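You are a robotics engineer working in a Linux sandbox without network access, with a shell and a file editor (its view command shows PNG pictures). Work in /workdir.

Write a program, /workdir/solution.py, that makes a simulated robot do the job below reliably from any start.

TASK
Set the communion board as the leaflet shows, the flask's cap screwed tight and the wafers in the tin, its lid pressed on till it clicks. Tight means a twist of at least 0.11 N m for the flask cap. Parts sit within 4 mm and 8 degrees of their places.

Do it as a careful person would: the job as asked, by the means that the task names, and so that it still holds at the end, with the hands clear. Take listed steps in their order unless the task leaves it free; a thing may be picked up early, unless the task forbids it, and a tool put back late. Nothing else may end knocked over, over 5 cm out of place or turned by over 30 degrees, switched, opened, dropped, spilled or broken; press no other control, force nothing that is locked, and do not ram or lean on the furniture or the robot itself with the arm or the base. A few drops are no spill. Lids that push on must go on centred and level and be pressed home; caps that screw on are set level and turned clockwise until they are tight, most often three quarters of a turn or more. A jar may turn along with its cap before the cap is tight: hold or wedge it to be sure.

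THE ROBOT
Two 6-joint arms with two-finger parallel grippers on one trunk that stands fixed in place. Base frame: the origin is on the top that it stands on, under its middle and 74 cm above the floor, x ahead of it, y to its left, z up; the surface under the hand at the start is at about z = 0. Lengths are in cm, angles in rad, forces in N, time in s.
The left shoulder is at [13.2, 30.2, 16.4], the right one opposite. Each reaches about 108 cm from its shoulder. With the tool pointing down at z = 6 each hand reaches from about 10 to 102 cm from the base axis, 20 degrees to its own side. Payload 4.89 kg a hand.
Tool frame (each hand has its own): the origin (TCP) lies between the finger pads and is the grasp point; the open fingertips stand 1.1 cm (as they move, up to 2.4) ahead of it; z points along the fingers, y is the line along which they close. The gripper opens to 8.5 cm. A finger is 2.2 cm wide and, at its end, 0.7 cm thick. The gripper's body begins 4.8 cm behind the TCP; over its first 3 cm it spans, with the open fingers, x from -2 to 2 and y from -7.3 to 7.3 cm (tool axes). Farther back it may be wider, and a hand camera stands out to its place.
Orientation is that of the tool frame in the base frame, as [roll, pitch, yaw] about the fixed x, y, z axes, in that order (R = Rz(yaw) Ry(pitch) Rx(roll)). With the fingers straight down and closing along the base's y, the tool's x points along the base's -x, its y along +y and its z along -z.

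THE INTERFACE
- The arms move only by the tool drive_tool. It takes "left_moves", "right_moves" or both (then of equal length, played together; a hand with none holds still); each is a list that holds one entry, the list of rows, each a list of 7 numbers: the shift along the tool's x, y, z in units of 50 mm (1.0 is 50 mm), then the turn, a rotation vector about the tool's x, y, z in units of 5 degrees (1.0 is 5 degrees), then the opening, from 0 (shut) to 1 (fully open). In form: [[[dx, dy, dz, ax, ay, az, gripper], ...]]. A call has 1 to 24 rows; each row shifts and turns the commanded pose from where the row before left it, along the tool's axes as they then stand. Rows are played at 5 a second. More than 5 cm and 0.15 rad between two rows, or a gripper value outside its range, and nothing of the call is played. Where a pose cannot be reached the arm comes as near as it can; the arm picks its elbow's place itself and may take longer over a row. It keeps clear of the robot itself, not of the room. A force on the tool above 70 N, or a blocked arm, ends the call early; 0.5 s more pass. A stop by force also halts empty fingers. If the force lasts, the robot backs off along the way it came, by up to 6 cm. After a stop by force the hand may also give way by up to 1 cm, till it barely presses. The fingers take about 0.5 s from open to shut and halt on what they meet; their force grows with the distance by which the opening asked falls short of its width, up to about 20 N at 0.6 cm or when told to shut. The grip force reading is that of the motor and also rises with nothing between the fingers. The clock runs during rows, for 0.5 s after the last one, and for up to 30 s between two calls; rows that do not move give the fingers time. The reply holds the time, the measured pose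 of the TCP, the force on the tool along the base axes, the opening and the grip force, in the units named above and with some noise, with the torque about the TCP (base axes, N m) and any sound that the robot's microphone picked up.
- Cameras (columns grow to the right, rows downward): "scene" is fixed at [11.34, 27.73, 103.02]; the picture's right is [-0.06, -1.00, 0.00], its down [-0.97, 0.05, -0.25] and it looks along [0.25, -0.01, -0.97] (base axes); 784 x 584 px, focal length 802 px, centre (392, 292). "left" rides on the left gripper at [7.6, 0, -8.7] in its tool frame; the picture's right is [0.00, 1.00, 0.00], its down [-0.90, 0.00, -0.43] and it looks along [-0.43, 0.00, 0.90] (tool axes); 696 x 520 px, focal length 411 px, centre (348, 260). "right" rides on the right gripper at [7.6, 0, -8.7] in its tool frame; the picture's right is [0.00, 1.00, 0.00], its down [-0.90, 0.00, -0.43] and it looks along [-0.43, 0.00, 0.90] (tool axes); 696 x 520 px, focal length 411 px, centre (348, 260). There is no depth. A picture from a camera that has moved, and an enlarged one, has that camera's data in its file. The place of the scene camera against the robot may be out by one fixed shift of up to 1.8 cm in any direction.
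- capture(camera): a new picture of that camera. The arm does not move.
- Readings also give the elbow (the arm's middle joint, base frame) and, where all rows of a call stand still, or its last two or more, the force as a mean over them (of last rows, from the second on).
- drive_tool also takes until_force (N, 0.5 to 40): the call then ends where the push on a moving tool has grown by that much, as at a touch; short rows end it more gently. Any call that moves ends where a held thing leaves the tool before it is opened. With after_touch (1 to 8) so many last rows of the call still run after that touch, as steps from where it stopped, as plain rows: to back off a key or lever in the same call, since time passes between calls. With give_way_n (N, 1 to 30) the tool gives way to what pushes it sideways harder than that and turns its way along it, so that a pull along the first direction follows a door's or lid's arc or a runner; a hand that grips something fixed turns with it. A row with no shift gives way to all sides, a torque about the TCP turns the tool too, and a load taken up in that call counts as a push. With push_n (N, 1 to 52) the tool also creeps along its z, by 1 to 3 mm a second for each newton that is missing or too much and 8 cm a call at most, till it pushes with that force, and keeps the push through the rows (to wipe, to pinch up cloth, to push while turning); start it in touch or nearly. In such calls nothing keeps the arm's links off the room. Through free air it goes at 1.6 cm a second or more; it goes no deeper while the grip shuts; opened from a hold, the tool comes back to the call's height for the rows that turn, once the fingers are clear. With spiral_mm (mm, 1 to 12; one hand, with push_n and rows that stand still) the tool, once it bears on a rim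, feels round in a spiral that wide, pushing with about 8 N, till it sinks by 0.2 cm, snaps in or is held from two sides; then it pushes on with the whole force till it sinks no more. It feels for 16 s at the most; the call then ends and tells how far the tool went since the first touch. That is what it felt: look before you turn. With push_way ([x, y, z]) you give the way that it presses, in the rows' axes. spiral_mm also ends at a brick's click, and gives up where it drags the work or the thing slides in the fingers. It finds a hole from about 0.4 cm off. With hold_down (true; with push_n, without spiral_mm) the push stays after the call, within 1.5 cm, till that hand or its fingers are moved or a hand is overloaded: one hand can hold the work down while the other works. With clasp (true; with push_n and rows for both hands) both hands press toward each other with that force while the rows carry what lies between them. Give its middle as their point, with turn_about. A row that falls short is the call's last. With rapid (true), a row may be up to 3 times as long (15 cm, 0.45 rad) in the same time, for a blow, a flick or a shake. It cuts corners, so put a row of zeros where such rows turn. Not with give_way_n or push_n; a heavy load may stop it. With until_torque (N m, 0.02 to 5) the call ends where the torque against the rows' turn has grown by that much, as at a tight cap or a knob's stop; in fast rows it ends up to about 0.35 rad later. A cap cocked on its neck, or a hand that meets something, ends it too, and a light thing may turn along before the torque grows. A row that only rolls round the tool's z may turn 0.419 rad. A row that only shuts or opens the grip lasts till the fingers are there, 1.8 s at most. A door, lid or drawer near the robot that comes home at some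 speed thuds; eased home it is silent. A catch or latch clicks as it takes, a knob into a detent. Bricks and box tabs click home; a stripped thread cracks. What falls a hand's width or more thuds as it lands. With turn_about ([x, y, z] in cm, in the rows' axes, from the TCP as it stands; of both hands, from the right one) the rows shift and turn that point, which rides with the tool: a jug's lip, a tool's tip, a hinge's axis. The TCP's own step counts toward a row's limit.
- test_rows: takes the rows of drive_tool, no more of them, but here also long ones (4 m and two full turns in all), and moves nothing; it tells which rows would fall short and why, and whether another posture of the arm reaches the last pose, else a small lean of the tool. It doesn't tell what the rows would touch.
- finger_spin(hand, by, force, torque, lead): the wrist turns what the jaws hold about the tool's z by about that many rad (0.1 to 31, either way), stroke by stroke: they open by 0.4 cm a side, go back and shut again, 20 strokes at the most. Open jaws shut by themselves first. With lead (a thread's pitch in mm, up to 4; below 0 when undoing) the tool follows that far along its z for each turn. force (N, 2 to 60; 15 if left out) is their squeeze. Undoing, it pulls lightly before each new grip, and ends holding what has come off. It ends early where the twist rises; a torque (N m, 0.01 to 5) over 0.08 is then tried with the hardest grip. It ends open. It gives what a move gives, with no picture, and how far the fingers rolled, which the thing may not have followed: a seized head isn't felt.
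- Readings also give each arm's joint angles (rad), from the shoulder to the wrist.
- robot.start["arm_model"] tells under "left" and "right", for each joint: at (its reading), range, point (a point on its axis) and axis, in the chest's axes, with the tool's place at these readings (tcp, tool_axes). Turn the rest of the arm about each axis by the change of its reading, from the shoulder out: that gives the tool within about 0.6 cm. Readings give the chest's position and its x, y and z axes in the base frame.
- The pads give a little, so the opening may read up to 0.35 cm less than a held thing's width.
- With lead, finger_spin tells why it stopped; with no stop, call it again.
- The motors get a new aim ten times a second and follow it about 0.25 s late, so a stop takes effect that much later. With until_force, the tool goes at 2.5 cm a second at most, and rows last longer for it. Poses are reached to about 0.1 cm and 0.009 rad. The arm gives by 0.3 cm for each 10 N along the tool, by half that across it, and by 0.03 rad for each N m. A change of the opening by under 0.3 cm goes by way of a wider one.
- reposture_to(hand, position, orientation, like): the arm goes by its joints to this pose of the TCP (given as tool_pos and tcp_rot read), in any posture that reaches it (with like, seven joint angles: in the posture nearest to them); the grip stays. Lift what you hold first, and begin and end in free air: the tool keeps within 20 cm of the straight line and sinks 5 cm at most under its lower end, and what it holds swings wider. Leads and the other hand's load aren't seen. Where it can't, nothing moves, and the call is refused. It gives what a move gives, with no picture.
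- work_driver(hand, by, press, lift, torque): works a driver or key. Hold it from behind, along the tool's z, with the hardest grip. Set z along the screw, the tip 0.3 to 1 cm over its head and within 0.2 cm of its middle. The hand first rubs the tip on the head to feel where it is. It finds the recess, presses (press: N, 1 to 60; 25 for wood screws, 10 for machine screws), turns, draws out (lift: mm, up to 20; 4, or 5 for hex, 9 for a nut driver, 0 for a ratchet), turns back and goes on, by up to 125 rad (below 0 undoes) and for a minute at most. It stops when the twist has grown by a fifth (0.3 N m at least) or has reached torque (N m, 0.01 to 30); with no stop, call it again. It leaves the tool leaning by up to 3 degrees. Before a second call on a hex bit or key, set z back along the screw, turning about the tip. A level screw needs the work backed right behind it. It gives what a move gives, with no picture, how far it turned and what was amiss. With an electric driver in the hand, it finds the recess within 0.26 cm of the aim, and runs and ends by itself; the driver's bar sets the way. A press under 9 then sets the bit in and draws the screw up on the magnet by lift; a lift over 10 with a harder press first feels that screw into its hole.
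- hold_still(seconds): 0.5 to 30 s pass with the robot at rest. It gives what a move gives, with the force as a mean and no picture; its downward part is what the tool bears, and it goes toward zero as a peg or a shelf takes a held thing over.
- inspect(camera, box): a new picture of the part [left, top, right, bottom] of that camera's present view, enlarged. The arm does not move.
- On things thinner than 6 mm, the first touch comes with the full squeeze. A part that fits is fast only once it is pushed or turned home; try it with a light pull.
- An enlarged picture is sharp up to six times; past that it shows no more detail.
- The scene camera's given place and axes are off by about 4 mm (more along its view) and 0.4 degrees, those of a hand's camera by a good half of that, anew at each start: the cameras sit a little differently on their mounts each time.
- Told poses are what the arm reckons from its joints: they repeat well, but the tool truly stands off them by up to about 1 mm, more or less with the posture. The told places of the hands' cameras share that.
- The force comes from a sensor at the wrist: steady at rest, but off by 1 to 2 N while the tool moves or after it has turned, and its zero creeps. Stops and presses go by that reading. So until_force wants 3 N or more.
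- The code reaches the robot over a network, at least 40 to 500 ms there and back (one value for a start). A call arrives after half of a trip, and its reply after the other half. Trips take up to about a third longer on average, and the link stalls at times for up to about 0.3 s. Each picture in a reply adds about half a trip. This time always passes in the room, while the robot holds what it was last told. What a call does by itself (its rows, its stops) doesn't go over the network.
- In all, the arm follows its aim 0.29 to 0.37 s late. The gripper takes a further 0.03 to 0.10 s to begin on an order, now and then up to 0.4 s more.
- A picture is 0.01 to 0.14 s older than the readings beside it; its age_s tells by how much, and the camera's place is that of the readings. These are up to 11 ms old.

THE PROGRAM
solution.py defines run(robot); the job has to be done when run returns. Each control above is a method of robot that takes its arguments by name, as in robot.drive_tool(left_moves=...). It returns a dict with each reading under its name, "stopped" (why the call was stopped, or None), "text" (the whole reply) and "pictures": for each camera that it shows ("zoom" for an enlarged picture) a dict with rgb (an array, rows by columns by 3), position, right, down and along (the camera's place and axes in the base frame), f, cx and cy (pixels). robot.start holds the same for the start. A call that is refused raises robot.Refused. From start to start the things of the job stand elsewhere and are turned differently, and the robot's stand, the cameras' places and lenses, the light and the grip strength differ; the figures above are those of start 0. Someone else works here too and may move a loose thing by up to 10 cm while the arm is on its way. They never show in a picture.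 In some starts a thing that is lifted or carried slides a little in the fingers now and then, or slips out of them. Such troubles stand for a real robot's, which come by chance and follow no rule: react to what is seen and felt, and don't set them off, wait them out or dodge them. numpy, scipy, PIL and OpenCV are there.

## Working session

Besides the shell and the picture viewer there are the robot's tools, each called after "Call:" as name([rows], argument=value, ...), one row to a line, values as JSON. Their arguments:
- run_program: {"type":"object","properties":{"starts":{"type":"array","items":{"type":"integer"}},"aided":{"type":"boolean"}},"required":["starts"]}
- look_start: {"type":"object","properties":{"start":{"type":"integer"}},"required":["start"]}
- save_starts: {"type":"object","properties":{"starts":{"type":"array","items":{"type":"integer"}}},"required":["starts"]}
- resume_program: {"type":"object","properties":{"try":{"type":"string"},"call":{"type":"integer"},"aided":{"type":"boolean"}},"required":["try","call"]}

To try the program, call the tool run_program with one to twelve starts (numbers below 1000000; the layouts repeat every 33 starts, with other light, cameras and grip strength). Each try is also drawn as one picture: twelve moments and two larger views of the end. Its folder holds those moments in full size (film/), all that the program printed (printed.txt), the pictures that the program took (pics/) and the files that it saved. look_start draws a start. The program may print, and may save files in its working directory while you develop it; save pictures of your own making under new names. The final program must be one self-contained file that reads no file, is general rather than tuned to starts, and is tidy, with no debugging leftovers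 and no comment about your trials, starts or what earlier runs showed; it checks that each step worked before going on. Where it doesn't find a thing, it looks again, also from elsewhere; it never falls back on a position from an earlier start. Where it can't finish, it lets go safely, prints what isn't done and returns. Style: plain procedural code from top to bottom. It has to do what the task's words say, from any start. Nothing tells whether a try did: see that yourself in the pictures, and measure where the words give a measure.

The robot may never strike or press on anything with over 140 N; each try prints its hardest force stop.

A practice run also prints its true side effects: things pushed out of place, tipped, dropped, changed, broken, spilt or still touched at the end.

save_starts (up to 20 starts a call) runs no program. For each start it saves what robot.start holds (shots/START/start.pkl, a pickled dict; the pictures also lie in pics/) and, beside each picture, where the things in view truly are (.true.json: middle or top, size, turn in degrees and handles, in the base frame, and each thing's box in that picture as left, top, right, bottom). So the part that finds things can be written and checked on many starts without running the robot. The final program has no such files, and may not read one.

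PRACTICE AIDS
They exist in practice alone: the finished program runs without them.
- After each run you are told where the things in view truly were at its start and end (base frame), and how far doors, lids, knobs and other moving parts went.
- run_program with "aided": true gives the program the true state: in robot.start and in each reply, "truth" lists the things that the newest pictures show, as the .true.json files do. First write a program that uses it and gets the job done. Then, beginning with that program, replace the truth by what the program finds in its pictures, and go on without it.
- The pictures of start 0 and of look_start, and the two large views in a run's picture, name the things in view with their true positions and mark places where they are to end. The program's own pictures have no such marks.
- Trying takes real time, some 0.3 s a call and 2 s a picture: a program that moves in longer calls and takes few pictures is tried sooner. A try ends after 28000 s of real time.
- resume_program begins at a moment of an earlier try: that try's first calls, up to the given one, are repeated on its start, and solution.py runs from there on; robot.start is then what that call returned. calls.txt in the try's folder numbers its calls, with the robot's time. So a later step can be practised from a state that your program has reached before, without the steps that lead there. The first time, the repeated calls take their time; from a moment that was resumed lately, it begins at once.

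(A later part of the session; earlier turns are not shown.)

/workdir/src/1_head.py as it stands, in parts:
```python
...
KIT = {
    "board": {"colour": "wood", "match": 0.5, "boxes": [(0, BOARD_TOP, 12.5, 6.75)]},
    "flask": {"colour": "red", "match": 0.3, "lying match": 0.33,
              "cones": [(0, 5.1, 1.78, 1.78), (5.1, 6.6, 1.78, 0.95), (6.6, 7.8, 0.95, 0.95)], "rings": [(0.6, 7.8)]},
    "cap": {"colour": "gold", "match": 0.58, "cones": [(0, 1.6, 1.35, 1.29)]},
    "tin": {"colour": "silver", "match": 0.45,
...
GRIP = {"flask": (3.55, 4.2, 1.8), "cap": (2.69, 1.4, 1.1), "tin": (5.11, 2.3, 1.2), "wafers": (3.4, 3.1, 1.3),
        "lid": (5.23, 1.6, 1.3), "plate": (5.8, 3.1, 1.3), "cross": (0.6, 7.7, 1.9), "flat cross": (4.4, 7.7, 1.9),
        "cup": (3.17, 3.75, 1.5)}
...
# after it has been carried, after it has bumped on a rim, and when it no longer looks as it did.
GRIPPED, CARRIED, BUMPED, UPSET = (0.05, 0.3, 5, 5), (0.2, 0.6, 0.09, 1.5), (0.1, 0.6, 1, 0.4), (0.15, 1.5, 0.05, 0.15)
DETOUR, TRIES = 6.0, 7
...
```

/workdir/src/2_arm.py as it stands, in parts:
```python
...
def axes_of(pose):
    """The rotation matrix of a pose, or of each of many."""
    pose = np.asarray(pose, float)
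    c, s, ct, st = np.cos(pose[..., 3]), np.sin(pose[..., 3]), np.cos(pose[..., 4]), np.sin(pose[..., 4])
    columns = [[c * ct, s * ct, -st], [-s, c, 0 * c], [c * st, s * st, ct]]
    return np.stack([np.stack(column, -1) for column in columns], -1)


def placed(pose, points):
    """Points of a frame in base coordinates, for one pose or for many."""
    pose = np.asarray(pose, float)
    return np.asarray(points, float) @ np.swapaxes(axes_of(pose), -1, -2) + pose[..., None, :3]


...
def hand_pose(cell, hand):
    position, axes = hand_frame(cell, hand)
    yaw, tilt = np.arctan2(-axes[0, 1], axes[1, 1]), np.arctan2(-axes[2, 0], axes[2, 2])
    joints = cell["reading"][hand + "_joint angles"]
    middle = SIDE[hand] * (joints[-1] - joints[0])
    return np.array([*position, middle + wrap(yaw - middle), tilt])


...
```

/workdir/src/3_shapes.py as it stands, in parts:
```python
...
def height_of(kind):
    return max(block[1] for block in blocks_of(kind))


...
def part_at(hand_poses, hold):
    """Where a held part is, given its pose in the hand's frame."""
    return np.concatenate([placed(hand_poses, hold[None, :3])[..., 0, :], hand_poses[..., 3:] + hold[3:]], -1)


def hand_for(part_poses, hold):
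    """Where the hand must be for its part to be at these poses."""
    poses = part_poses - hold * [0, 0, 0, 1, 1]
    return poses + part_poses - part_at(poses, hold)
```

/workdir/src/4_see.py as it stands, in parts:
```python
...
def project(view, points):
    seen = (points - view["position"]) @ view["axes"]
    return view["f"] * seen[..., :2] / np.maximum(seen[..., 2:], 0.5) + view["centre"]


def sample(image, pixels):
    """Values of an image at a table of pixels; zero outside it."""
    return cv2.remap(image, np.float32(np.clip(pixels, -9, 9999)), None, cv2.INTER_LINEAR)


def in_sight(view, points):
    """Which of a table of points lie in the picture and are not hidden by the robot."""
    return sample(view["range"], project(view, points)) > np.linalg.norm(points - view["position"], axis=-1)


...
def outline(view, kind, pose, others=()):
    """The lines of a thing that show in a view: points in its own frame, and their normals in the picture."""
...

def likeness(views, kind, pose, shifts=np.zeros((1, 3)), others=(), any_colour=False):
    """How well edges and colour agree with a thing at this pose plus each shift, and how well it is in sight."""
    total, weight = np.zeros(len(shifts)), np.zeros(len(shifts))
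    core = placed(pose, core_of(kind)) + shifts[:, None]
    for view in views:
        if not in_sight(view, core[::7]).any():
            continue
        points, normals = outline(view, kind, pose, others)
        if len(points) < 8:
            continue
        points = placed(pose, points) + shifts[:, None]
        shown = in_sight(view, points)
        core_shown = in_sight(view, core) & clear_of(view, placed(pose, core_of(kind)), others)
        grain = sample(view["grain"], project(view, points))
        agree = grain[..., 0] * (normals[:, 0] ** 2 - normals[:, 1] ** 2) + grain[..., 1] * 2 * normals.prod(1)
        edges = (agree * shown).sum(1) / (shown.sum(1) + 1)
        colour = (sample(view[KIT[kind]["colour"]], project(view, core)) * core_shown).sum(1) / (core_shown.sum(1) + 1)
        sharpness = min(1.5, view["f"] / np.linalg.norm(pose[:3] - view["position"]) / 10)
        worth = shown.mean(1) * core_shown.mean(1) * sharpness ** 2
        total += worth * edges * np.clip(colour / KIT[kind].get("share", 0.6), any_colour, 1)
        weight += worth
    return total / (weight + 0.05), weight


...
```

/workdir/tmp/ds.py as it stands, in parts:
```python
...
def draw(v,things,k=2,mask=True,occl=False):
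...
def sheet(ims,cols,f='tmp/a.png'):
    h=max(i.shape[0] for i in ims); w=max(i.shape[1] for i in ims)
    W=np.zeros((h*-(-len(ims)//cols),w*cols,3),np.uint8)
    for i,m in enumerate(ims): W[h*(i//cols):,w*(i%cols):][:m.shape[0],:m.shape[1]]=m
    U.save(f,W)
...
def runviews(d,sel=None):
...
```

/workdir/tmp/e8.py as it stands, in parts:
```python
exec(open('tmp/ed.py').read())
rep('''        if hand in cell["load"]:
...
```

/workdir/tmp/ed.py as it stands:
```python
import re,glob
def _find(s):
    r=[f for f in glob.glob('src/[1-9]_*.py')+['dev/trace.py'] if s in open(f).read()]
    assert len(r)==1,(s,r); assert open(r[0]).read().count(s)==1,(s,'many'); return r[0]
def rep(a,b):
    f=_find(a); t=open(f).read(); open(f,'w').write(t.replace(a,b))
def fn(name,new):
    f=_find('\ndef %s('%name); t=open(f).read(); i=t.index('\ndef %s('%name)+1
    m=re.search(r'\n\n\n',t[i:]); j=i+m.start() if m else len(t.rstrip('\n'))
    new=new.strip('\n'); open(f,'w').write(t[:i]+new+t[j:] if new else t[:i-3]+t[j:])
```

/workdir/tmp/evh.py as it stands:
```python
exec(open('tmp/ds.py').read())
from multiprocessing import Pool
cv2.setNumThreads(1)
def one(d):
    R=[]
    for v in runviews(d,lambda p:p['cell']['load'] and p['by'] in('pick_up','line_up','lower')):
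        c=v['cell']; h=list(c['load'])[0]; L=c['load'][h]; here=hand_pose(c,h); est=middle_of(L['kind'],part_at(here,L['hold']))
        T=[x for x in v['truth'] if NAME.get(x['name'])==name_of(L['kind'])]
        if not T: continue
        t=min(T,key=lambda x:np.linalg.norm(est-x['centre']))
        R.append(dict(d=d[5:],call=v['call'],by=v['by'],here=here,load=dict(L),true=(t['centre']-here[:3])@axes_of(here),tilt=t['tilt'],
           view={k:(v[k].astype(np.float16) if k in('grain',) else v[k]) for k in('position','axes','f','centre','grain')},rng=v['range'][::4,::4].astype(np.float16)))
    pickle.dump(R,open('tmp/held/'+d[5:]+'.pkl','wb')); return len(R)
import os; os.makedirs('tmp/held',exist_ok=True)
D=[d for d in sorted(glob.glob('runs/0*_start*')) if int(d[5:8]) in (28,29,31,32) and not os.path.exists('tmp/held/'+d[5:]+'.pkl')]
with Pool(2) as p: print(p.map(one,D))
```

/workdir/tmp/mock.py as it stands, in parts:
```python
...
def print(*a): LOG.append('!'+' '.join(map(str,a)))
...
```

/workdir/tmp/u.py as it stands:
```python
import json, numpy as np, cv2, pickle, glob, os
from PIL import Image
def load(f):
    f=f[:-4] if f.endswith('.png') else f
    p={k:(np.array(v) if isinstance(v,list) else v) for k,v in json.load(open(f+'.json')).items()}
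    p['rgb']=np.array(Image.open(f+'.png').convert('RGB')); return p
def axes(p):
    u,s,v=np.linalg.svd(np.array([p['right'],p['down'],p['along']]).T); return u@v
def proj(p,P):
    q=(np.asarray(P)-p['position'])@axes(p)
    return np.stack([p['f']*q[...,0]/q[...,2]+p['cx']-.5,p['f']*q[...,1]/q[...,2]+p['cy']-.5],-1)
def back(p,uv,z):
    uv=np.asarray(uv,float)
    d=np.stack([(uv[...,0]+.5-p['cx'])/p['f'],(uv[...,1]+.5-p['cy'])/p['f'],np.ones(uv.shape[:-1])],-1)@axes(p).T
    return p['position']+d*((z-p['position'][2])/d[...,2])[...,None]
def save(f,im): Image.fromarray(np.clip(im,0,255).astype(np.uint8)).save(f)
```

```bash
cd /workdir && sed -i 's/in (28,29,31,32) and/in (28,29,31,32,33,38,39,40) and os.path.exists(d+"\/data.pkl") and/' tmp/evh.py && time python3 tmp/evh.py && time python3 tmp/evh2.py > tmp/evh_base.txt; cut -c1-150 tmp/evh_base.txt
```

```text
[32, 33, 32, 24, 25, 31, 34, 25, 28, 27, 27, 25, 26, 32, 29, 24, 24, 31, 25, 35, 24, 32, 24, 37, 28, 27, 28, 29, 26, 29, 29, 27, 23, 32]
flask 97 score [0.11 0.15 0.5 ] ratio [0.18 0.44] mean [0.05 0.02 0.04] sd [0.37 0.09 0.15]
cap 100 score [0.58 0.66 0.75] ratio [0.81 0.89] mean [ 0.1   0.   -0.08] sd [0.1  0.08 0.08]
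tin 93 score [0.39 0.41 0.64] ratio [0.58 0.82] mean [ 0.01  0.02 -0.03] sd [0.1  0.07 0.09]
wafers 72 score [0.36 0.53 0.67] ratio [0.58 0.77] mean [ 0.03  0.01 -0.05] sd [0.11 0.09 0.08]
lid 108 score [0.57 0.71 0.79] ratio [0.75 0.87] mean [ 0.01  0.01 -0.05] sd [0.1  0.08 0.06]
plate 107 score [0.46 0.51 0.68] ratio [0.65 0.76] mean [ 0.02  0.02 -0.02] sd [0.08 0.09 0.08]
cross 138 score [0.37 0.49 0.72] ratio [0.63 0.73] mean [0.01 0.01 0.08] sd [0.15 0.09 0.38]
flat cross 1 score [0.51 0.51 0.51] ratio [1.04 1.04] mean [-0.05  0.05 -0.2 ] sd [0. 0. 0.]
cup 303 score [0.37 0.55 0.71] ratio [0.61 0.82] mean [ 0.16 -0.02  0.08] sd [0.56 0.56 0.81]
029_start13 72 line_up flask 0.12/0.60 [ 0.16 -0.08  0.7 ] prior [ 0.16 -0.08  0.7 ] dt -9 1
029_start13 76 line_up flask 0.12/0.60 [ 0.13 -0.01  0.69] prior [ 0.13 -0.01  0.69] dt -10 1
029_start13 80 line_up flask 0.11/0.60 [ 0.18 -0.06  0.61] prior [ 0.18 -0.06  0.61] dt -10 1
029_start13 84 line_up flask 0.12/0.60 [ 0.18 -0.01  0.6 ] prior [ 0.18 -0.01  0.6 ] dt -10 1
029_start13 414 pick_up cup 0.68/0.68 [ 0.34 -0.01  0.  ] prior [ 0.29 -0.01  0.  ] dt 0 0
031_start23 60 pick_up flask 0.31/0.31 [ 2.7  -0.05  0.  ] prior [2.65 0.   0.  ] dt 0 0
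031_start23 65 line_up flask 0.33/0.31 [ 2.71 -0.03 -0.01] prior [ 2.71 -0.03 -0.01] dt -1 0
031_start23 83 pick_up flask 0.30/0.30 [-2.44  0.17  0.62] prior [-2.59  0.07  0.66] dt -0 0
031_start23 89 line_up flask 0.15/0.30 [-1.83  0.15  0.49] prior [-1.83  0.15  0.49] dt -179 1
031_start23 93 line_up flask 0.12/0.30 [-0.91  0.09  0.18] prior [-1.08  0.09  0.3 ] dt -167 0
031_start23 97 line_up flask 0.15/0.30 [-0.73  0.07  0.13] prior [-0.73  0.07  0.13] dt -177 1
031_start26 367 line_up cup 0.61/0.62 [ 0.12 -0.01 -0.39] prior [ 0.12 -0.01 -0.34] dt -3 0
032_start29 414 pick_up cup 0.65/0.65 [ 0.35  0.14 -0.2 ] prior [ 0.39  0.04 -0.23] dt -1 0
033_start101 816 pick_up cup 0.63/0.63 [-10.06  24.93  -3.55] prior [-10.11  24.78  -3.56] dt 0 0
033_start101 823 line_up cup 0.55/0.63 [4.45 1.28 3.84] prior [4.61 1.33 3.83] dt 0 0
033_start101 831 lower cup 0.60/0.63 [4.29 1.47 4.38] prior [4.29 1.47 4.38] dt 0 0
033_start101 836 line_up cup 0.66/0.63 [ 3.57 -0.02  4.73] prior [ 3.62 -0.02  4.64] dt 10 0
033_start101 845 lower cup 0.63/0.63 [3.13 0.12 5.2 ] prior [3.15 0.12 5.16] dt 10 0
033_start101 850 line_up cup 0.67/0.63 [2.99 0.16 5.04] prior [2.99 0.16 5.04] dt 14 0
033_start101 859 lower cup 0.62/0.63 [2.53 0.   5.68] prior [2.6  0.   5.55] dt 14 0
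033_start101 864 line_up cup 0.65/0.63 [3.04 0.2  5.15] prior [3.04 0.2  5.15] dt 14 0
033_start101 873 lower cup 0.60/0.63 [2.7  0.17 5.57] prior [2.7  0.17 5.57] dt 14 0
033_start101 878 line_up cup 0.54/0.63 [-2.19 -9.5  -0.36] prior [-2.19 -9.5  -0.36] dt 14 0
033_start108 96 line_up cap 0.66/0.71 [ 0.1  -0.01 -0.37] prior [ 0.15  0.09 -0.07] dt 0 0
033_start109 3115 line_up cup 0.48/0.61 [ 0.3  -0.03 -0.35] prior [ 0.02 -0.03 -0.43] dt -4 0
033_start112 356 line_up cup 0.63/0.74 [ 0.28 -0.04 -0.37] prior [ 0.13 -0.04 -0.52] dt -3 0
040_start1026 312 line_up cross 0.44/0.70 [-0.47 -0.    2.57] prior [-0.17  0.15  2.56] dt 1 0
040_start1026 321 line_up cross 0.58/0.70 [-0.48  0.01  2.49] prior [-0.48  0.01  2.49] dt -1 0
040_start1026 329 lower cross 0.48/0.70 [-0.3  -0.    2.04] prior [-0.3   0.1   2.29] dt -4 0
040_start1026 334 line_up cross 0.55/0.70 [-0.58 -0.07  0.94] prior [-0.31 -0.12  2.13] dt 2 0
040_start1026 338 line_up cross 0.64/0.70 [-0.52 -0.05  0.82] prior [-0.67 -0.05  0.82] dt 1 0
040_start1026 342 line_up cross 0.59/0.70 [-0.47 -0.13  0.86] prior [-0.67 -0.13  0.76] dt -1 0
040_start1026 349 line_up cross 0.51/0.70 [-0.33  0.06  0.78] prior [-0.33 -0.09  0.78] dt -1 0
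040_start1034 357 line_up cup 0.74/0.73 [ 0.33  0.06 -0.04] prior [0.33 0.06 0.01] dt -1 0
real	2m14.150s
user	3m36.936s
sys	0m8.556s

real	2m15.669s
user	4m10.554s
sys	0m8.272s
```

```bash
cd /workdir && cat > tmp/v1.py <<'E'
import os
NORANGE=int(os.environ.get('NR',1)); BAL=int(os.environ.get('BAL',1))
CARRIED=(0.2,0.6,float(os.environ.get('PZ',0.09)),1.5)
def edge_match(view, kind, pose, shifts):
    points, normals = outline(view, kind, pose)
    points=placed(pose, points) + shifts[:, None]
    grain = sample(view["grain"], project(view, points))
    agree = grain[..., 0] * (normals[:, 0] ** 2 - normals[:, 1] ** 2) + grain[..., 1] * 2 * normals.prod(1)
    shown = np.ones_like(agree) if NORANGE else in_sight(view,points)
    if BAL: return ((agree*shown) @ normals**2 / (shown @ normals**2+.5)).mean(1)
    return (agree*shown).sum(1)/(shown.sum(1)+1)
def likeliest_hold(view, here, load, prices):
    kind, contact, guesses = load["kind"], np.array([0, 0, -GRIP[load["kind"]][1], 0, 0]), []
    slides = 0.05 * np.array(list(product(range(-14, 15), range(-3, 4), range(-70, 4))))
    for swing in 0.06 * np.arange(-12, 13):
        costs = abs(slides) @ prices[:3] + abs(swing) * prices[3]
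        shifts, costs = slides[costs < 0.18] @ axes_of(here * [1, 1, 1, 1, 0]).T, costs[costs < 0.18]
        if len(shifts):
            pivot = hand_for(load["hold"], contact) + [0, 0, 0, 0, swing]
            scores = edge_match(view, kind, part_at(here, part_at(pivot, contact)), shifts) - costs
            guesses.append((scores.max(), *pivot[:3] + shifts[scores.argmax()] @ axes_of(here), *pivot[3:]))
    score, *pivot = max(guesses)
    return score, part_at(np.array(pivot), contact)
E
rm tmp/held/033_start101.pkl tmp/held/031_start23.pkl; (NR=1 BAL=1 python3 tmp/evh2.py tmp/v1.py | cut -c1-150; NR=0 BAL=1 python3 tmp/evh2.py tmp/v1.py | cut -c1-150 )
```

```text
flask 92 score [0.12 0.25 0.51] ratio [0.19 0.53] mean [0.06 0.02 0.03] sd [0.09 0.09 0.14]
cap 98 score [0.55 0.67 0.77] ratio [0.76 0.89] mean [ 0.1   0.   -0.07] sd [0.1  0.08 0.09]
tin 88 score [0.4  0.42 0.64] ratio [0.58 0.81] mean [ 0.01  0.02 -0.03] sd [0.1  0.08 0.09]
wafers 70 score [0.46 0.54 0.69] ratio [0.65 0.77] mean [ 0.03  0.01 -0.06] sd [0.1  0.08 0.08]
lid 106 score [0.56 0.73 0.81] ratio [0.74 0.87] mean [ 0.01  0.01 -0.05] sd [0.1  0.08 0.06]
plate 105 score [0.46 0.52 0.69] ratio [0.65 0.77] mean [ 0.02  0.02 -0.02] sd [0.08 0.09 0.08]
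cross 134 score [0.18 0.45 0.75] ratio [0.41 0.77] mean [0.04 0.01 0.01] sd [0.11 0.09 0.23]
flat cross 1 score [0.53 0.53 0.53] ratio [1.04 1.04] mean [-0.05  0.05 -0.2 ] sd [0. 0. 0.]
cup 286 score [0.38 0.57 0.73] ratio [0.6  0.83] mean [ 0.08 -0.   -0.05] sd [0.11 0.08 0.08]
029_start13 72 line_up flask 0.13/0.62 [ 0.16 -0.08  0.7 ] prior [ 0.16 -0.08  0.7 ] dt -9 1
029_start13 76 line_up flask 0.12/0.62 [ 0.13 -0.01  0.69] prior [ 0.13 -0.01  0.69] dt -10 1
029_start13 80 line_up flask 0.12/0.62 [ 0.18 -0.06  0.61] prior [ 0.18 -0.06  0.61] dt -10 1
029_start13 84 line_up flask 0.12/0.62 [ 0.18 -0.01  0.6 ] prior [ 0.18 -0.01  0.6 ] dt -10 1
029_start13 414 pick_up cup 0.70/0.70 [ 0.34 -0.01  0.  ] prior [ 0.29 -0.01  0.  ] dt 0 0
029_start20 93 line_up cap 0.68/0.81 [ 0.17  0.08 -0.42] prior [ 0.27 -0.02 -0.07] dt 0 0
029_start20 97 line_up cap 0.77/0.81 [ 0.16  0.09 -0.37] prior [ 0.16  0.04 -0.32] dt 0 0
031_start26 367 line_up cup 0.63/0.65 [ 0.12 -0.01 -0.39] prior [ 0.12 -0.01 -0.34] dt -3 0
032_start29 414 pick_up cup 0.65/0.65 [ 0.35  0.14 -0.2 ] prior [ 0.39  0.04 -0.23] dt -1 0
033_start108 96 line_up cap 0.67/0.72 [ 0.1  -0.06 -0.37] prior [ 0.15  0.09 -0.07] dt 0 0
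033_start109 3115 line_up cup 0.49/0.63 [ 0.3  -0.03 -0.35] prior [ 0.02 -0.03 -0.43] dt -4 0
033_start112 356 line_up cup 0.64/0.76 [ 0.28 -0.04 -0.37] prior [ 0.13 -0.04 -0.52] dt -3 0
038_start1025 353 line_up cross 0.18/0.35 [-0.03  0.03 -0.01] prior [-0.03  0.03 -0.01] dt 0 1
039_start1037 465 line_up cup 0.38/0.61 [-0.25  0.13 -0.32] prior [0.13 0.13 0.  ] dt 10 0
040_start1026 312 line_up cross 0.29/0.70 [-0.27 -0.    2.57] prior [-0.17  0.15  2.56] dt 1 0
040_start1026 321 line_up cross 0.43/0.70 [-0.25  0.01  0.34] prior [-0.28  0.01  2.49] dt -1 0
040_start1034 357 line_up cup 0.75/0.74 [ 0.33  0.06 -0.04] prior [0.33 0.06 0.01] dt -1 0
flask 92 score [0.12 0.24 0.51] ratio [0.19 0.5 ] mean [0.06 0.02 0.03] sd [0.1  0.09 0.14]
cap 98 score [0.6  0.67 0.77] ratio [0.81 0.89] mean [ 0.1   0.   -0.08] sd [0.1  0.08 0.09]
tin 88 score [0.39 0.41 0.65] ratio [0.58 0.79] mean [ 0.01  0.02 -0.03] sd [0.1  0.08 0.09]
wafers 70 score [0.39 0.53 0.68] ratio [0.61 0.77] mean [ 0.03  0.01 -0.05] sd [0.11 0.09 0.08]
lid 106 score [0.56 0.73 0.81] ratio [0.74 0.87] mean [ 0.01  0.01 -0.05] sd [0.1  0.08 0.06]
plate 105 score [0.46 0.51 0.69] ratio [0.65 0.77] mean [ 0.02  0.02 -0.03] sd [0.08 0.09 0.08]
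cross 134 score [0.29 0.58 0.75] ratio [0.42 0.82] mean [0.11 0.02 0.08] sd [0.29 0.09 0.44]
flat cross 1 score [0.53 0.53 0.53] ratio [1.04 1.04] mean [-0.05  0.05 -0.2 ] sd [0. 0. 0.]
cup 286 score [0.39 0.57 0.73] ratio [0.61 0.82] mean [ 0.08 -0.   -0.05] sd [0.11 0.09 0.07]
029_start13 72 line_up flask 0.13/0.62 [ 0.16 -0.08  0.7 ] prior [ 0.16 -0.08  0.7 ] dt -9 1
029_start13 76 line_up flask 0.12/0.62 [ 0.13 -0.01  0.69] prior [ 0.13 -0.01  0.69] dt -10 1
029_start13 80 line_up flask 0.12/0.62 [ 0.18 -0.06  0.61] prior [ 0.18 -0.06  0.61] dt -10 1
029_start13 84 line_up flask 0.12/0.62 [ 0.18 -0.01  0.6 ] prior [ 0.18 -0.01  0.6 ] dt -10 1
029_start13 414 pick_up cup 0.70/0.70 [ 0.34 -0.01  0.  ] prior [ 0.29 -0.01  0.  ] dt 0 0
029_start20 93 line_up cap 0.68/0.82 [ 0.17  0.08 -0.42] prior [ 0.27 -0.02 -0.07] dt 0 0
029_start20 97 line_up cap 0.78/0.82 [ 0.16  0.09 -0.37] prior [ 0.16  0.04 -0.32] dt 0 0
031_start26 367 line_up cup 0.63/0.63 [ 0.12 -0.01 -0.39] prior [ 0.12 -0.01 -0.34] dt -3 0
032_start29 414 pick_up cup 0.65/0.65 [ 0.35  0.14 -0.2 ] prior [ 0.39  0.04 -0.23] dt -1 0
033_start108 96 line_up cap 0.67/0.72 [ 0.1  -0.01 -0.37] prior [ 0.15  0.09 -0.07] dt 0 0
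033_start109 3115 line_up cup 0.49/0.62 [ 0.3  -0.03 -0.35] prior [ 0.02 -0.03 -0.43] dt -4 0
033_start112 356 line_up cup 0.64/0.76 [ 0.28 -0.04 -0.37] prior [ 0.13 -0.04 -0.52] dt -3 0
040_start1026 312 line_up cross 0.29/0.69 [-0.22 -0.    2.06] prior [-0.17  0.15  2.56] dt 1 0
040_start1026 321 line_up cross 0.45/0.69 [1.28 0.01 1.95] prior [-0.23  0.01  1.99] dt 35 0
040_start1026 329 lower cross 0.56/0.69 [1.6  0.1  1.91] prior [1.45 0.1  1.76] dt 34 0
040_start1026 334 line_up cross 0.57/0.69 [ 1.45 -0.02  2.14] prior [ 1.59 -0.02  1.99] dt 40 0
040_start1026 338 line_up cross 0.65/0.69 [ 1.35 -0.05  1.93] prior [1.35 0.   2.03] dt 39 0
040_start1026 342 line_up cross 0.75/0.69 [ 1.2  -0.13  1.92] prior [ 1.2  -0.13  1.87] dt 37 0
040_start1026 349 line_up cross 0.60/0.69 [1.34 0.01 1.79] prior [ 1.34 -0.09  1.84] dt 37 0
040_start1034 357 line_up cup 0.75/0.74 [ 0.33  0.06 -0.04] prior [0.33 0.06 0.01] dt -1 0
```

```bash
cd /workdir && cat > tmp/t1.py <<'E'
exec(open('tmp/ds.py').read())
ims=[]
for d,sel in (('038_start1025',lambda p:p['cell']['load'] and 'cross' in list(p['cell']['load'].values())[0]['kind']),('029_start13',lambda p:p['cell']['load'] and p['call']<=76)):
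  for v in runviews('runs/'+d,sel):
    c=v['cell']; h=list(c['load'])[0]; L=c['load'][h]; here=hand_pose(c,h); print(v['call'],L,here,c['mount'][h])
    ims.append(draw(v,[dict(kind=L['kind'],pose=part_at(here,L['hold']))],2,False)[340:1040,470:930])
sheet(ims,4)
E
python3 tmp/t1.py
```

```text
346 {'kind': 'cross', 'hold': array([ 3.921,  0.   , -7.217,  0.   , -0.524])} [17.91  31.28   8.21  -1.457  0.527] [-0.065  0.152 -0.258 -0.001 -0.002 -0.001]
353 {'kind': 'cross', 'hold': array([ 3.877, -0.05 , -7.242,  0.   , -0.524]), 'score': np.float64(0.4810353593330793)} [33.03  21.29  11.57   1.536  0.524] [-0.065  0.152 -0.258 -0.001 -0.002 -0.001]
65 {'kind': 'flask', 'hold': array([ 1.929,  0.   , -4.548,  0.   , -0.785])} [17.57  36.46   4.58  -0.529  0.791] [-0.023 -0.129  0.318 -0.002  0.003  0.002]
72 {'kind': 'flask', 'hold': array([ 1.894, -0.1  , -4.584,  0.   , -0.785]), 'score': np.float64(0.5310259309455718)} [ 5.82  19.37   5.78  -0.39   0.778] [-0.023 -0.129  0.318 -0.002  0.003  0.002]
76 {'kind': 'flask', 'hold': array([ 1.894, -0.1  , -4.584,  0.   , -0.785]), 'score': np.float64(0.5310259309455718)} [ 5.83  19.35   5.78  -0.388  0.782] [-0.023 -0.129  0.318 -0.002  0.003  0.002]
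```

View /workdir/tmp/a.png

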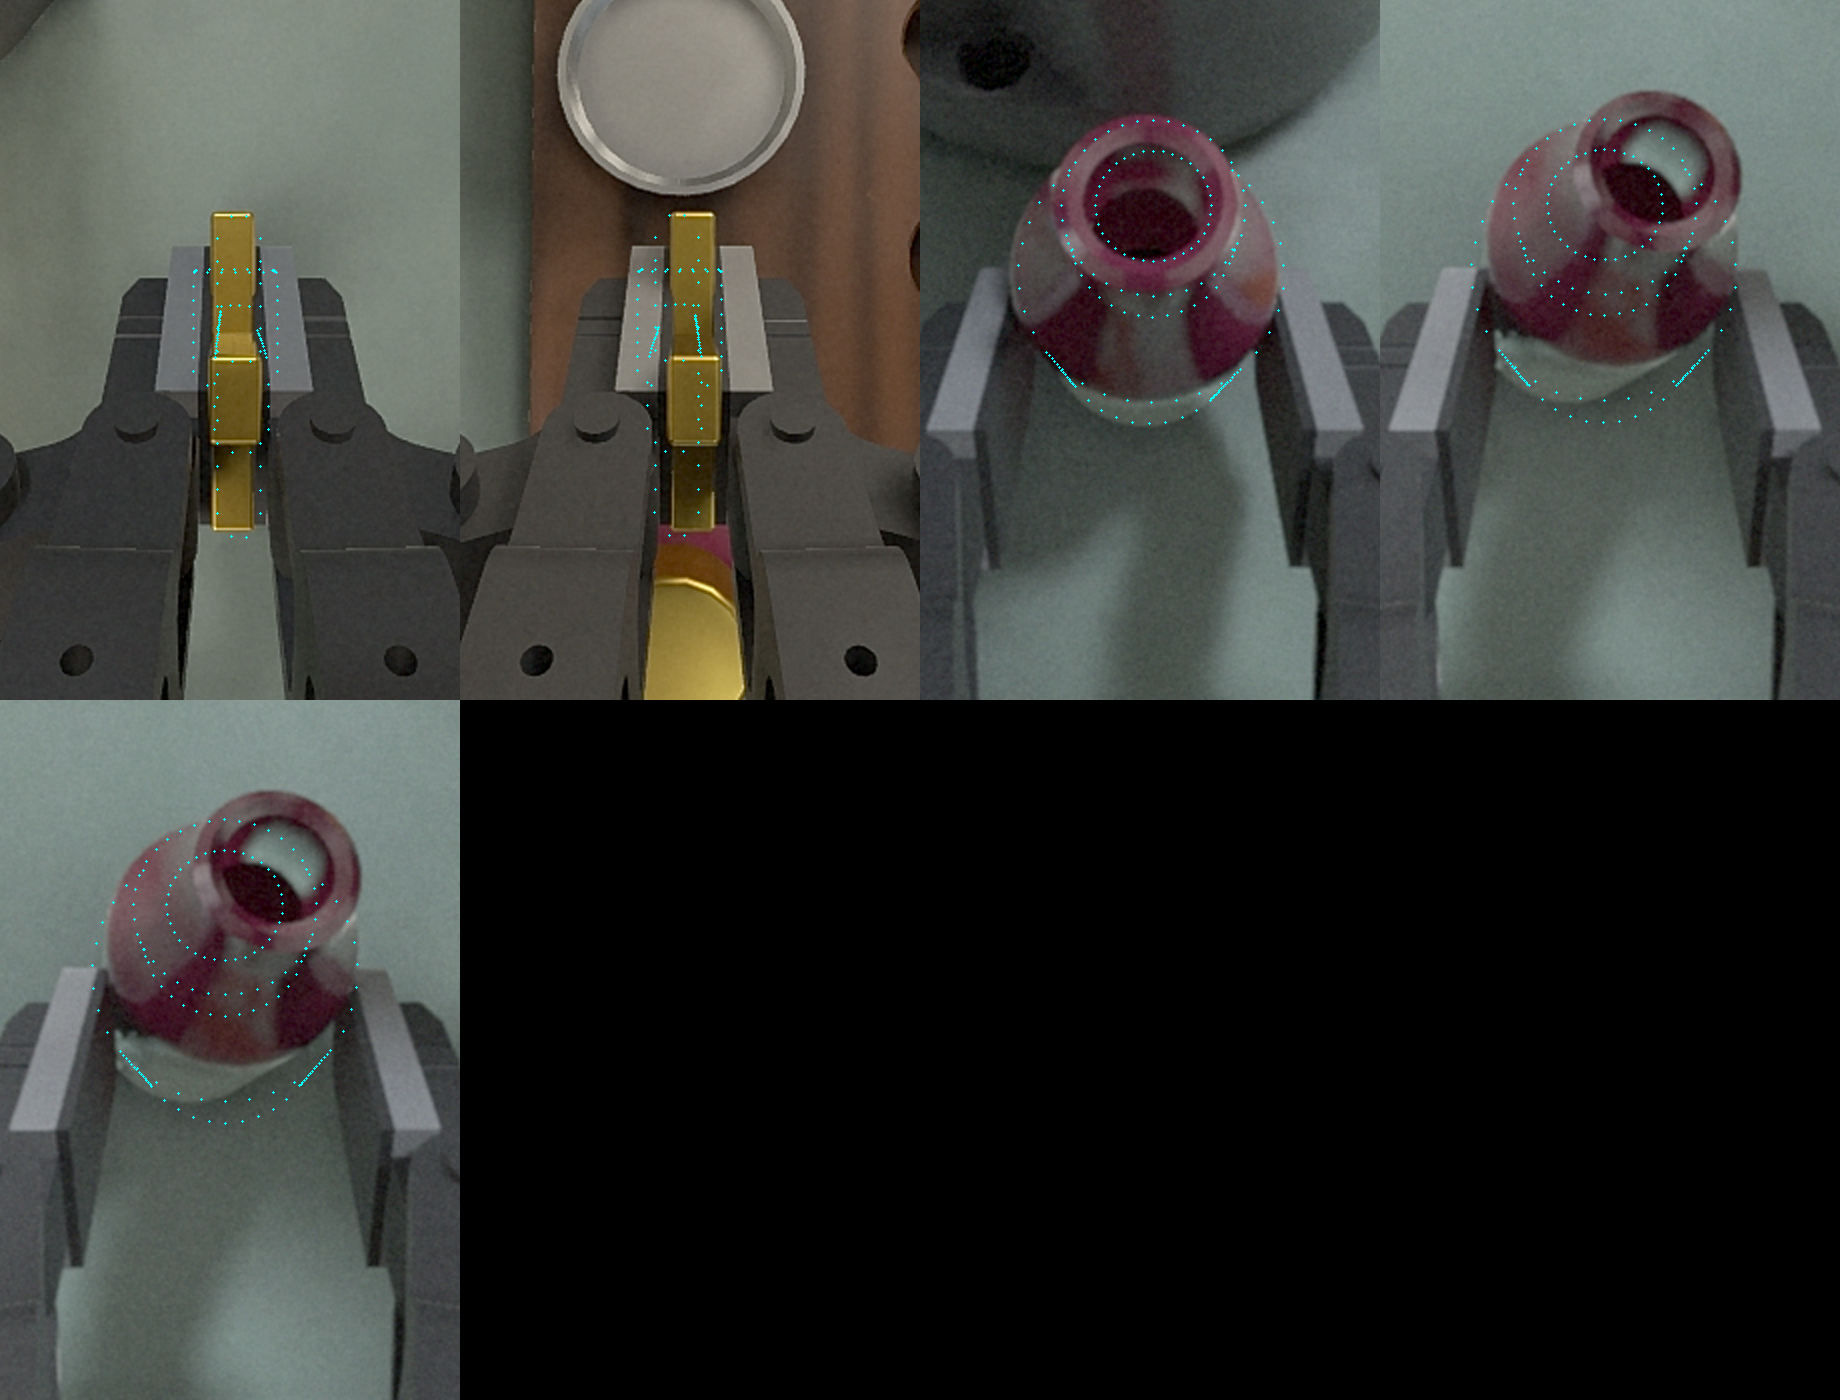

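```bash
cd /workdir && cat > tmp/v1.py <<'E'
import os
CARRIED=(0.2,0.6,float(os.environ.get('PZ',0.09)),1.5)
UPSET=(0.15,float(os.environ.get('UY',1.5)),float(os.environ.get('UZ',0.05)),0.15); LIM=float(os.environ.get('LIM',.18))
def edge_match(view, kind, pose, shifts):
    points, normals = outline(view, kind, pose)
    between=abs(points[:,1])<GRIP[kind][0]/2+.01
    points=placed(pose, points) + shifts[:, None]
    grain = sample(view["grain"], project(view, points))
    agree = grain[..., 0] * (normals[:, 0] ** 2 - normals[:, 1] ** 2) + grain[..., 1] * 2 * normals.prod(1)
    shown = between | in_sight(view,points)
    return ((agree*shown) @ normals**2 / (shown @ normals**2+.5)).mean(1)
def likeliest_hold(view, here, load, prices):
    kind, contact, guesses = load["kind"], np.array([0, 0, -GRIP[load["kind"]][1], 0, 0]), []
    slides = 0.05 * np.array(list(product(range(-14, 15), range(-3, 4), range(-70, 4))))
    for swing in 0.06 * np.arange(-12, 13):
        costs = np.minimum(abs(slides),[9,9,float(os.environ.get('CAP',9))]) @ prices[:3] + abs(swing) * prices[3]+(slides[:,2]<-(0.5+.3*height_of(kind)))
        shifts, costs = slides[costs < LIM] @ axes_of(here * [1, 1, 1, 1, 0]).T, costs[costs < LIM]
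        if len(shifts):
            pivot = hand_for(load["hold"], contact) + [0, 0, 0, 0, swing]
            scores = edge_match(view, kind, part_at(here, part_at(pivot, contact)), shifts) - costs
            guesses.append((scores.max(), *pivot[:3] + shifts[scores.argmax()] @ axes_of(here), *pivot[3:]))
    score, *pivot = max(guesses)
    return score, part_at(np.array(pivot), contact)
E
rm tmp/held/029_start13.pkl; (CAP=1 UY=1 python3 tmp/evh2.py tmp/v1.py | cut -c1-150 )
```

```text
flask 85 score [0.23 0.28 0.51] ratio [0.47 0.63] mean [0.06 0.02 0.  ] sd [0.09 0.08 0.06]
cap 95 score [0.55 0.68 0.77] ratio [0.76 0.9 ] mean [ 0.09 -0.   -0.07] sd [0.1  0.08 0.09]
tin 87 score [0.4  0.42 0.64] ratio [0.58 0.81] mean [ 0.01  0.02 -0.03] sd [0.1  0.08 0.09]
wafers 69 score [0.46 0.54 0.69] ratio [0.65 0.77] mean [ 0.03  0.01 -0.06] sd [0.1  0.09 0.08]
lid 104 score [0.56 0.73 0.81] ratio [0.74 0.87] mean [ 0.01  0.01 -0.06] sd [0.1  0.08 0.06]
plate 102 score [0.46 0.55 0.7 ] ratio [0.65 0.77] mean [ 0.02  0.02 -0.03] sd [0.08 0.09 0.08]
cross 133 score [0.25 0.56 0.76] ratio [0.42 0.79] mean [ 0.04  0.01 -0.01] sd [0.11 0.09 0.07]
flat cross 1 score [0.53 0.53 0.53] ratio [1.04 1.04] mean [-0.05  0.05 -0.2 ] sd [0. 0. 0.]
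cup 282 score [0.38 0.57 0.73] ratio [0.6  0.82] mean [ 0.08 -0.   -0.05] sd [0.11 0.08 0.07]
029_start20 93 line_up cap 0.68/0.81 [ 0.17  0.08 -0.42] prior [ 0.27 -0.02 -0.07] dt 0 0
029_start20 97 line_up cap 0.77/0.81 [ 0.16  0.09 -0.37] prior [ 0.16  0.04 -0.32] dt 0 0
031_start26 367 line_up cup 0.63/0.65 [ 0.12 -0.01 -0.39] prior [ 0.12 -0.01 -0.34] dt -3 0
032_start29 414 pick_up cup 0.65/0.65 [ 0.35  0.14 -0.2 ] prior [ 0.39  0.04 -0.23] dt -1 0
033_start108 96 line_up cap 0.67/0.72 [ 0.1  -0.06 -0.37] prior [ 0.15  0.09 -0.07] dt 0 0
033_start109 3115 line_up cup 0.50/0.63 [ 0.3  -0.03 -0.35] prior [ 0.02 -0.03 -0.43] dt -4 0
033_start112 356 line_up cup 0.64/0.76 [ 0.28 -0.04 -0.37] prior [ 0.13 -0.04 -0.52] dt -3 0
040_start1034 357 line_up cup 0.75/0.74 [ 0.33  0.06 -0.04] prior [0.33 0.06 0.01] dt -1 0
```

```bash
cd /workdir && cat > tmp/e1.py <<'E'
exec(open('tmp/ed.py').read())
fn('likeliest_hold','''def held_likeness(view, kind, pose, shifts):
    """How well the edges, across and along the fingers alike, agree with a held part at this pose plus each shift.

    Colour does not count: from so close, polished metal takes on that of what is under it.
    """
    points, normals = outline(view, kind, pose)
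    moved = placed(pose, points) + shifts[:, None]
    shown = in_sight(view, moved) | (abs(points[:, 1]) < GRIP[kind][0] / 2 + 0.01)
    return ((edge_agreement(view, moved, normals) * shown) @ normals ** 2 / (shown @ normals ** 2 + 0.5)).mean(1)


def likeliest_hold(view, here, load, prices):
    """How well a held part can be made to match the picture, and its pose in the hand at that."""
    kind, contact, guesses = load["kind"], np.array([0, 0, -GRIP[load["kind"]][1], 0, 0]), []
    slides = 0.05 * np.array(list(product(range(-14, 15), range(-3, 4), range(-10 - int(6 * height_of(kind)), 4))))
    for swing in 0.06 * np.arange(-12, 13):
        costs = np.minimum(abs(slides), 1) @ prices[:3] + abs(swing) * prices[3]
        shifts, costs = slides[costs < 0.18] @ axes_of(here * [1, 1, 1, 1, 0]).T, costs[costs < 0.18]
        if len(shifts):
            pivot = hand_for(load["hold"], contact) + [0, 0, 0, 0, swing]
            scores = held_likeness(view, kind, part_at(here, part_at(pivot, contact)), shifts) - costs
            guesses.append((scores.max(), *pivot[:3] + shifts[scores.argmax()] @ axes_of(here), *pivot[3:]))
    score, *pivot = max(guesses)
    return score, part_at(np.array(pivot), contact)
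''')
rep('(0.15, 1.5, 0.05, 0.15)','(0.15, 1, 0.05, 0.15)')
rep('''def likeness(views, kind, pose, shifts=np.zeros((1, 3)), others=(), any_colour=False):''','''def edge_agreement(view, points, normals):
    """For a table of points on an outline, from 1 where the picture has an edge along it to -1 where across it."""
    grain = sample(view["grain"], project(view, points))
    return grain[..., 0] * (normals[:, 0] ** 2 - normals[:, 1] ** 2) + grain[..., 1] * 2 * normals.prod(1)


def likeness(views, kind, pose, shifts=np.zeros((1, 3)), others=()):''')
rep('''        grain = sample(view["grain"], project(view, points))
        agree = grain[..., 0] * (normals[:, 0] ** 2 - normals[:, 1] ** 2) + grain[..., 1] * 2 * normals.prod(1)
        edges = (agree * shown).sum(1) / (shown.sum(1) + 1)
''','''        edges = (edge_agreement(view, points, normals) * shown).sum(1) / (shown.sum(1) + 1)
''')
rep('''np.clip(colour / KIT[kind].get("share", 0.6), any_colour, 1)''','''np.minimum(colour / KIT[kind].get("share", 0.6), 1)''')
E
python3 tmp/e1.py; grep -n any_colour src/*.py dev/*.py; sed -n 1,70p dev/trace.py | cut -c1-260
```

```text
dev/trace.py:49:_wrap('check_hold',lambda r,c,h,v,p:_log('  hold',{GRIPPED:'G',CARRIED:'C',BUMPED:'B'}[p],c['load'][h]['kind'],c['load'][h]['hold']-_S['b'],'%.2f'%likeness([v],c['load'][h]['kind'],part_at(hand_pose(c,h),c['load'][h]['hold']),any_colour=True)[0][0],'gap',finger_gap(c,h)),lambda c,h,v,p:c['load'][h]['hold'].copy())


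# ================= development tracing (not part of the final file)
import pickle as _pk, time as _tm, traceback as _tb
np.set_printoptions(precision=2,suppress=True,linewidth=220)
_L=[]; _P=[]; _S={}
def _log(*a):
    c=_S.get('cell'); _L.append('[%d %.0f] '%(_S.get('n',0),c['reading']['time_s'] if c else 0)+' '.join(str(x) for x in a))
def _state(cell):
    return _pk.loads(_pk.dumps({k:({a:b for a,b in v.items() if a not in('pictures','text')} if k=='reading' else v.astype(np.int8) if k=='clutter' else v) for k,v in cell.items() if k not in('robot','views','leeway','tints')}))
class _R:
    def __init__(s,r): s.r=r; s.start=r.start; s.Refused=r.Refused
    def __getattr__(s,name):
        def f(**kw):
            _S['n']=_S.get('n',0)+1
            r=getattr(s.r,name)(**kw)
            if name=='capture':
                p={k:v for k,v in r['pictures'][kw['camera']].items() if k!='rgb'}
                _P.append(dict(pic=p,cam=kw['camera'],call=_S['n'],cell=_state(_S['cell']),truth=r.get('truth'),by=[x.name for x in _tb.extract_stack() if x.name!='g'][-3]))
            elif name=='test_rows':
                if 'fall short' in r['text']: _log('  test_rows:',r['text'][:200])
            else:
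                h='left' if 'left_moves' in kw else 'right'
                ex={k:v for k,v in kw.items() if 'moves' not in k}
                if ex or r['stopped'] or r.get('heard') or 'out of reach' in r['text']:
                    _log('   ',h[0],ex,r[h+'_tool_pos'],'F',r[h+'_ft_force'],'Tz',r[h+'_torque'][2],'g',r[h+'_finger_gap'],(r['stopped'] or '').replace('the force on the tool changed by as much as was asked','touch').split('): ')[-1].split('; the comm')[0][:70
            return r
        return f
def _wrap(name,after=None,before=None):
    f=globals()[name]
    def g(*a,**k):
        b=before(*a,**k) if before else None; t=_tm.process_time()
        r=f(*a,**k); _S['dt']=_tm.process_time()-t; _S['b']=b
        if after: after(r,*a,**k)
        return r
    globals()[name]=g
def _th(t): return '%s%s'%(t['kind'],t['pose'])
_wrap('attempt',before=lambda c,a,*x:(_S.update(cell=c),_log('==',a.__name__,*x)))
_wrap('recover',before=lambda c:_log('!! SETBACK',__import__('sys').exc_info()[1]))
_wrap('take_stock',lambda r,c,*a:_log('stock %.1fs'%_S['dt'],len(c['views']),'views',*[_th(t) for t in c['things'][_S['b']:]],'missing',missing_kinds(c)),lambda c,*a:len(c['things']))
_wrap('candidates',lambda r,v,k,g,t=0,**kw:_log('   cand',k,'%.2f'%t,*['%.2f/%.1f(%.0f,%.0f)'%(s,w,*p[:2]) for s,w,p in r[:6 if k=='cup' else 3]]))
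_wrap('calibrate',lambda r,c,h:_log('calib',h,c['mount'][h][:3],np.degrees(c['mount'][h][3:]),c['board']['pose']))
_wrap('plan_step',lambda r,c,s:_log('plan %.1fs'%_S['dt'],_th(r[0]),r[1]['hand'],'cost %.1f'%r[1]['cost'],'pick',r[1]['pick'],'park %.2f'%r[1]['park'][3],'' if r[1]['goal']['step'] else 'ASIDE'))
_wrap('find_route',lambda r,c,h,g:_log('  route',h,g,None if r is None else len(r),'%.1fs'%_S['dt']) if r is None or _S['dt']>2 else None)
def _rec(r,c,v,t,extra=(),reach=1):
    s,w=likeness([v],t['kind'],r[0],others=[*others_than(c,t),*extra])
    _log('  see',t['kind'],(r[0]-t['pose'])[:4],'%.2f/%.1f'%(s[0],w[0]),'' if r[1] else 'NO')
_wrap('recognise',_rec)
_wrap('check_hold',lambda r,c,h,v,p:_log('  hold',{GRIPPED:'G',CARRIED:'C',BUMPED:'B'}[p],c['load'][h]['kind'],c['load'][h]['hold']-_S['b'],'%.2f'%likeness([v],c['load'][h]['kind'],part_at(hand_pose(c,h),c['load'][h]['hold']),any_colour=True)[0][0],'gap',finge
_wrap('line_up',lambda r,c,h,g:_log('  landing',r))
_wrap('tighten',lambda r,*a:_log('twist',r))
_F=[]
_wrap('find_route',lambda r,c,h,g:_F.append((_S['n'],_state(c),h,g)) if r is None else None)
_run=run
def run(robot):
    import faulthandler,resource; faulthandler.enable(open('fault.txt','w'))
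    try: _run(_R(robot))
    finally:
        _log('peak MB',resource.getrusage(0).ru_maxrss//1024,'cpu',int(_tm.process_time()),'limits',resource.getrlimit(resource.RLIMIT_AS),resource.getrlimit(resource.RLIMIT_CPU))
        open('log.txt','w').write('\n'.join(_L)+'\n'); _pk.dump(_P,open('data.pkl','wb')); _pk.dump(_F,open('fails.pkl','wb'))
```

```bash
cd /workdir && python3 - <<'E'
import re
s=open('dev/trace.py').read()
s=s.replace("likeness([v],c['load'][h]['kind'],part_at(hand_pose(c,h),c['load'][h]['hold']),any_colour=True)[0][0]","held_likeness(v,c['load'][h]['kind'],part_at(hand_pose(c,h),c['load'][h]['hold']),np.zeros((1,3)))[0]")
open('dev/trace.py','w').write(s)
E
cat > tmp/bm.py <<'E'
exec(open('tmp/ds.py').read())
import os
np.set_printoptions(precision=1)
n=0
for d in sorted(glob.glob('runs/0*')):
    if not os.path.exists(d+'/log.txt') or d<'runs/019': continue
    P=pickle.load(open(d+'/data.pkl','rb')); last=None; n+=1
    for p in P:
        t=[x for x in p['truth'] or [] if x['name']=='communion board']
        if t:
            t=np.array([*t[0]['centre'][:2],t[0]['yaw']]); c=p['cell']
            if last is not None and np.linalg.norm((t-last)[:2])>1: print(d[5:],p['call'],p['by'],last,t-last,[l['kind'] for l in c['load'].values()],'on board',[x['kind'] for x in c['things'] if 'step' in x],hand_pose(c,p['cam']))
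            last=t
print(n)
E
python3 tmp/bm.py
```

```text
019_start3 482 pick_up [22.1 14.9 83. ] [ 1.1  0.5 -3. ] [] on board ['tin', 'wafers', 'lid', 'plate', 'cross', 'cup', 'cup', 'cup'] [28.7 23.4 10.7  1.8 -0. ]
040_start1026 312 line_up [22.2 14.8 83. ] [ -9.    0.8 -18. ] ['cross'] on board ['flask', 'cap', 'tin', 'wafers', 'lid', 'plate'] [18.9 10.7 13.2 -1.7 -0. ]
82
```

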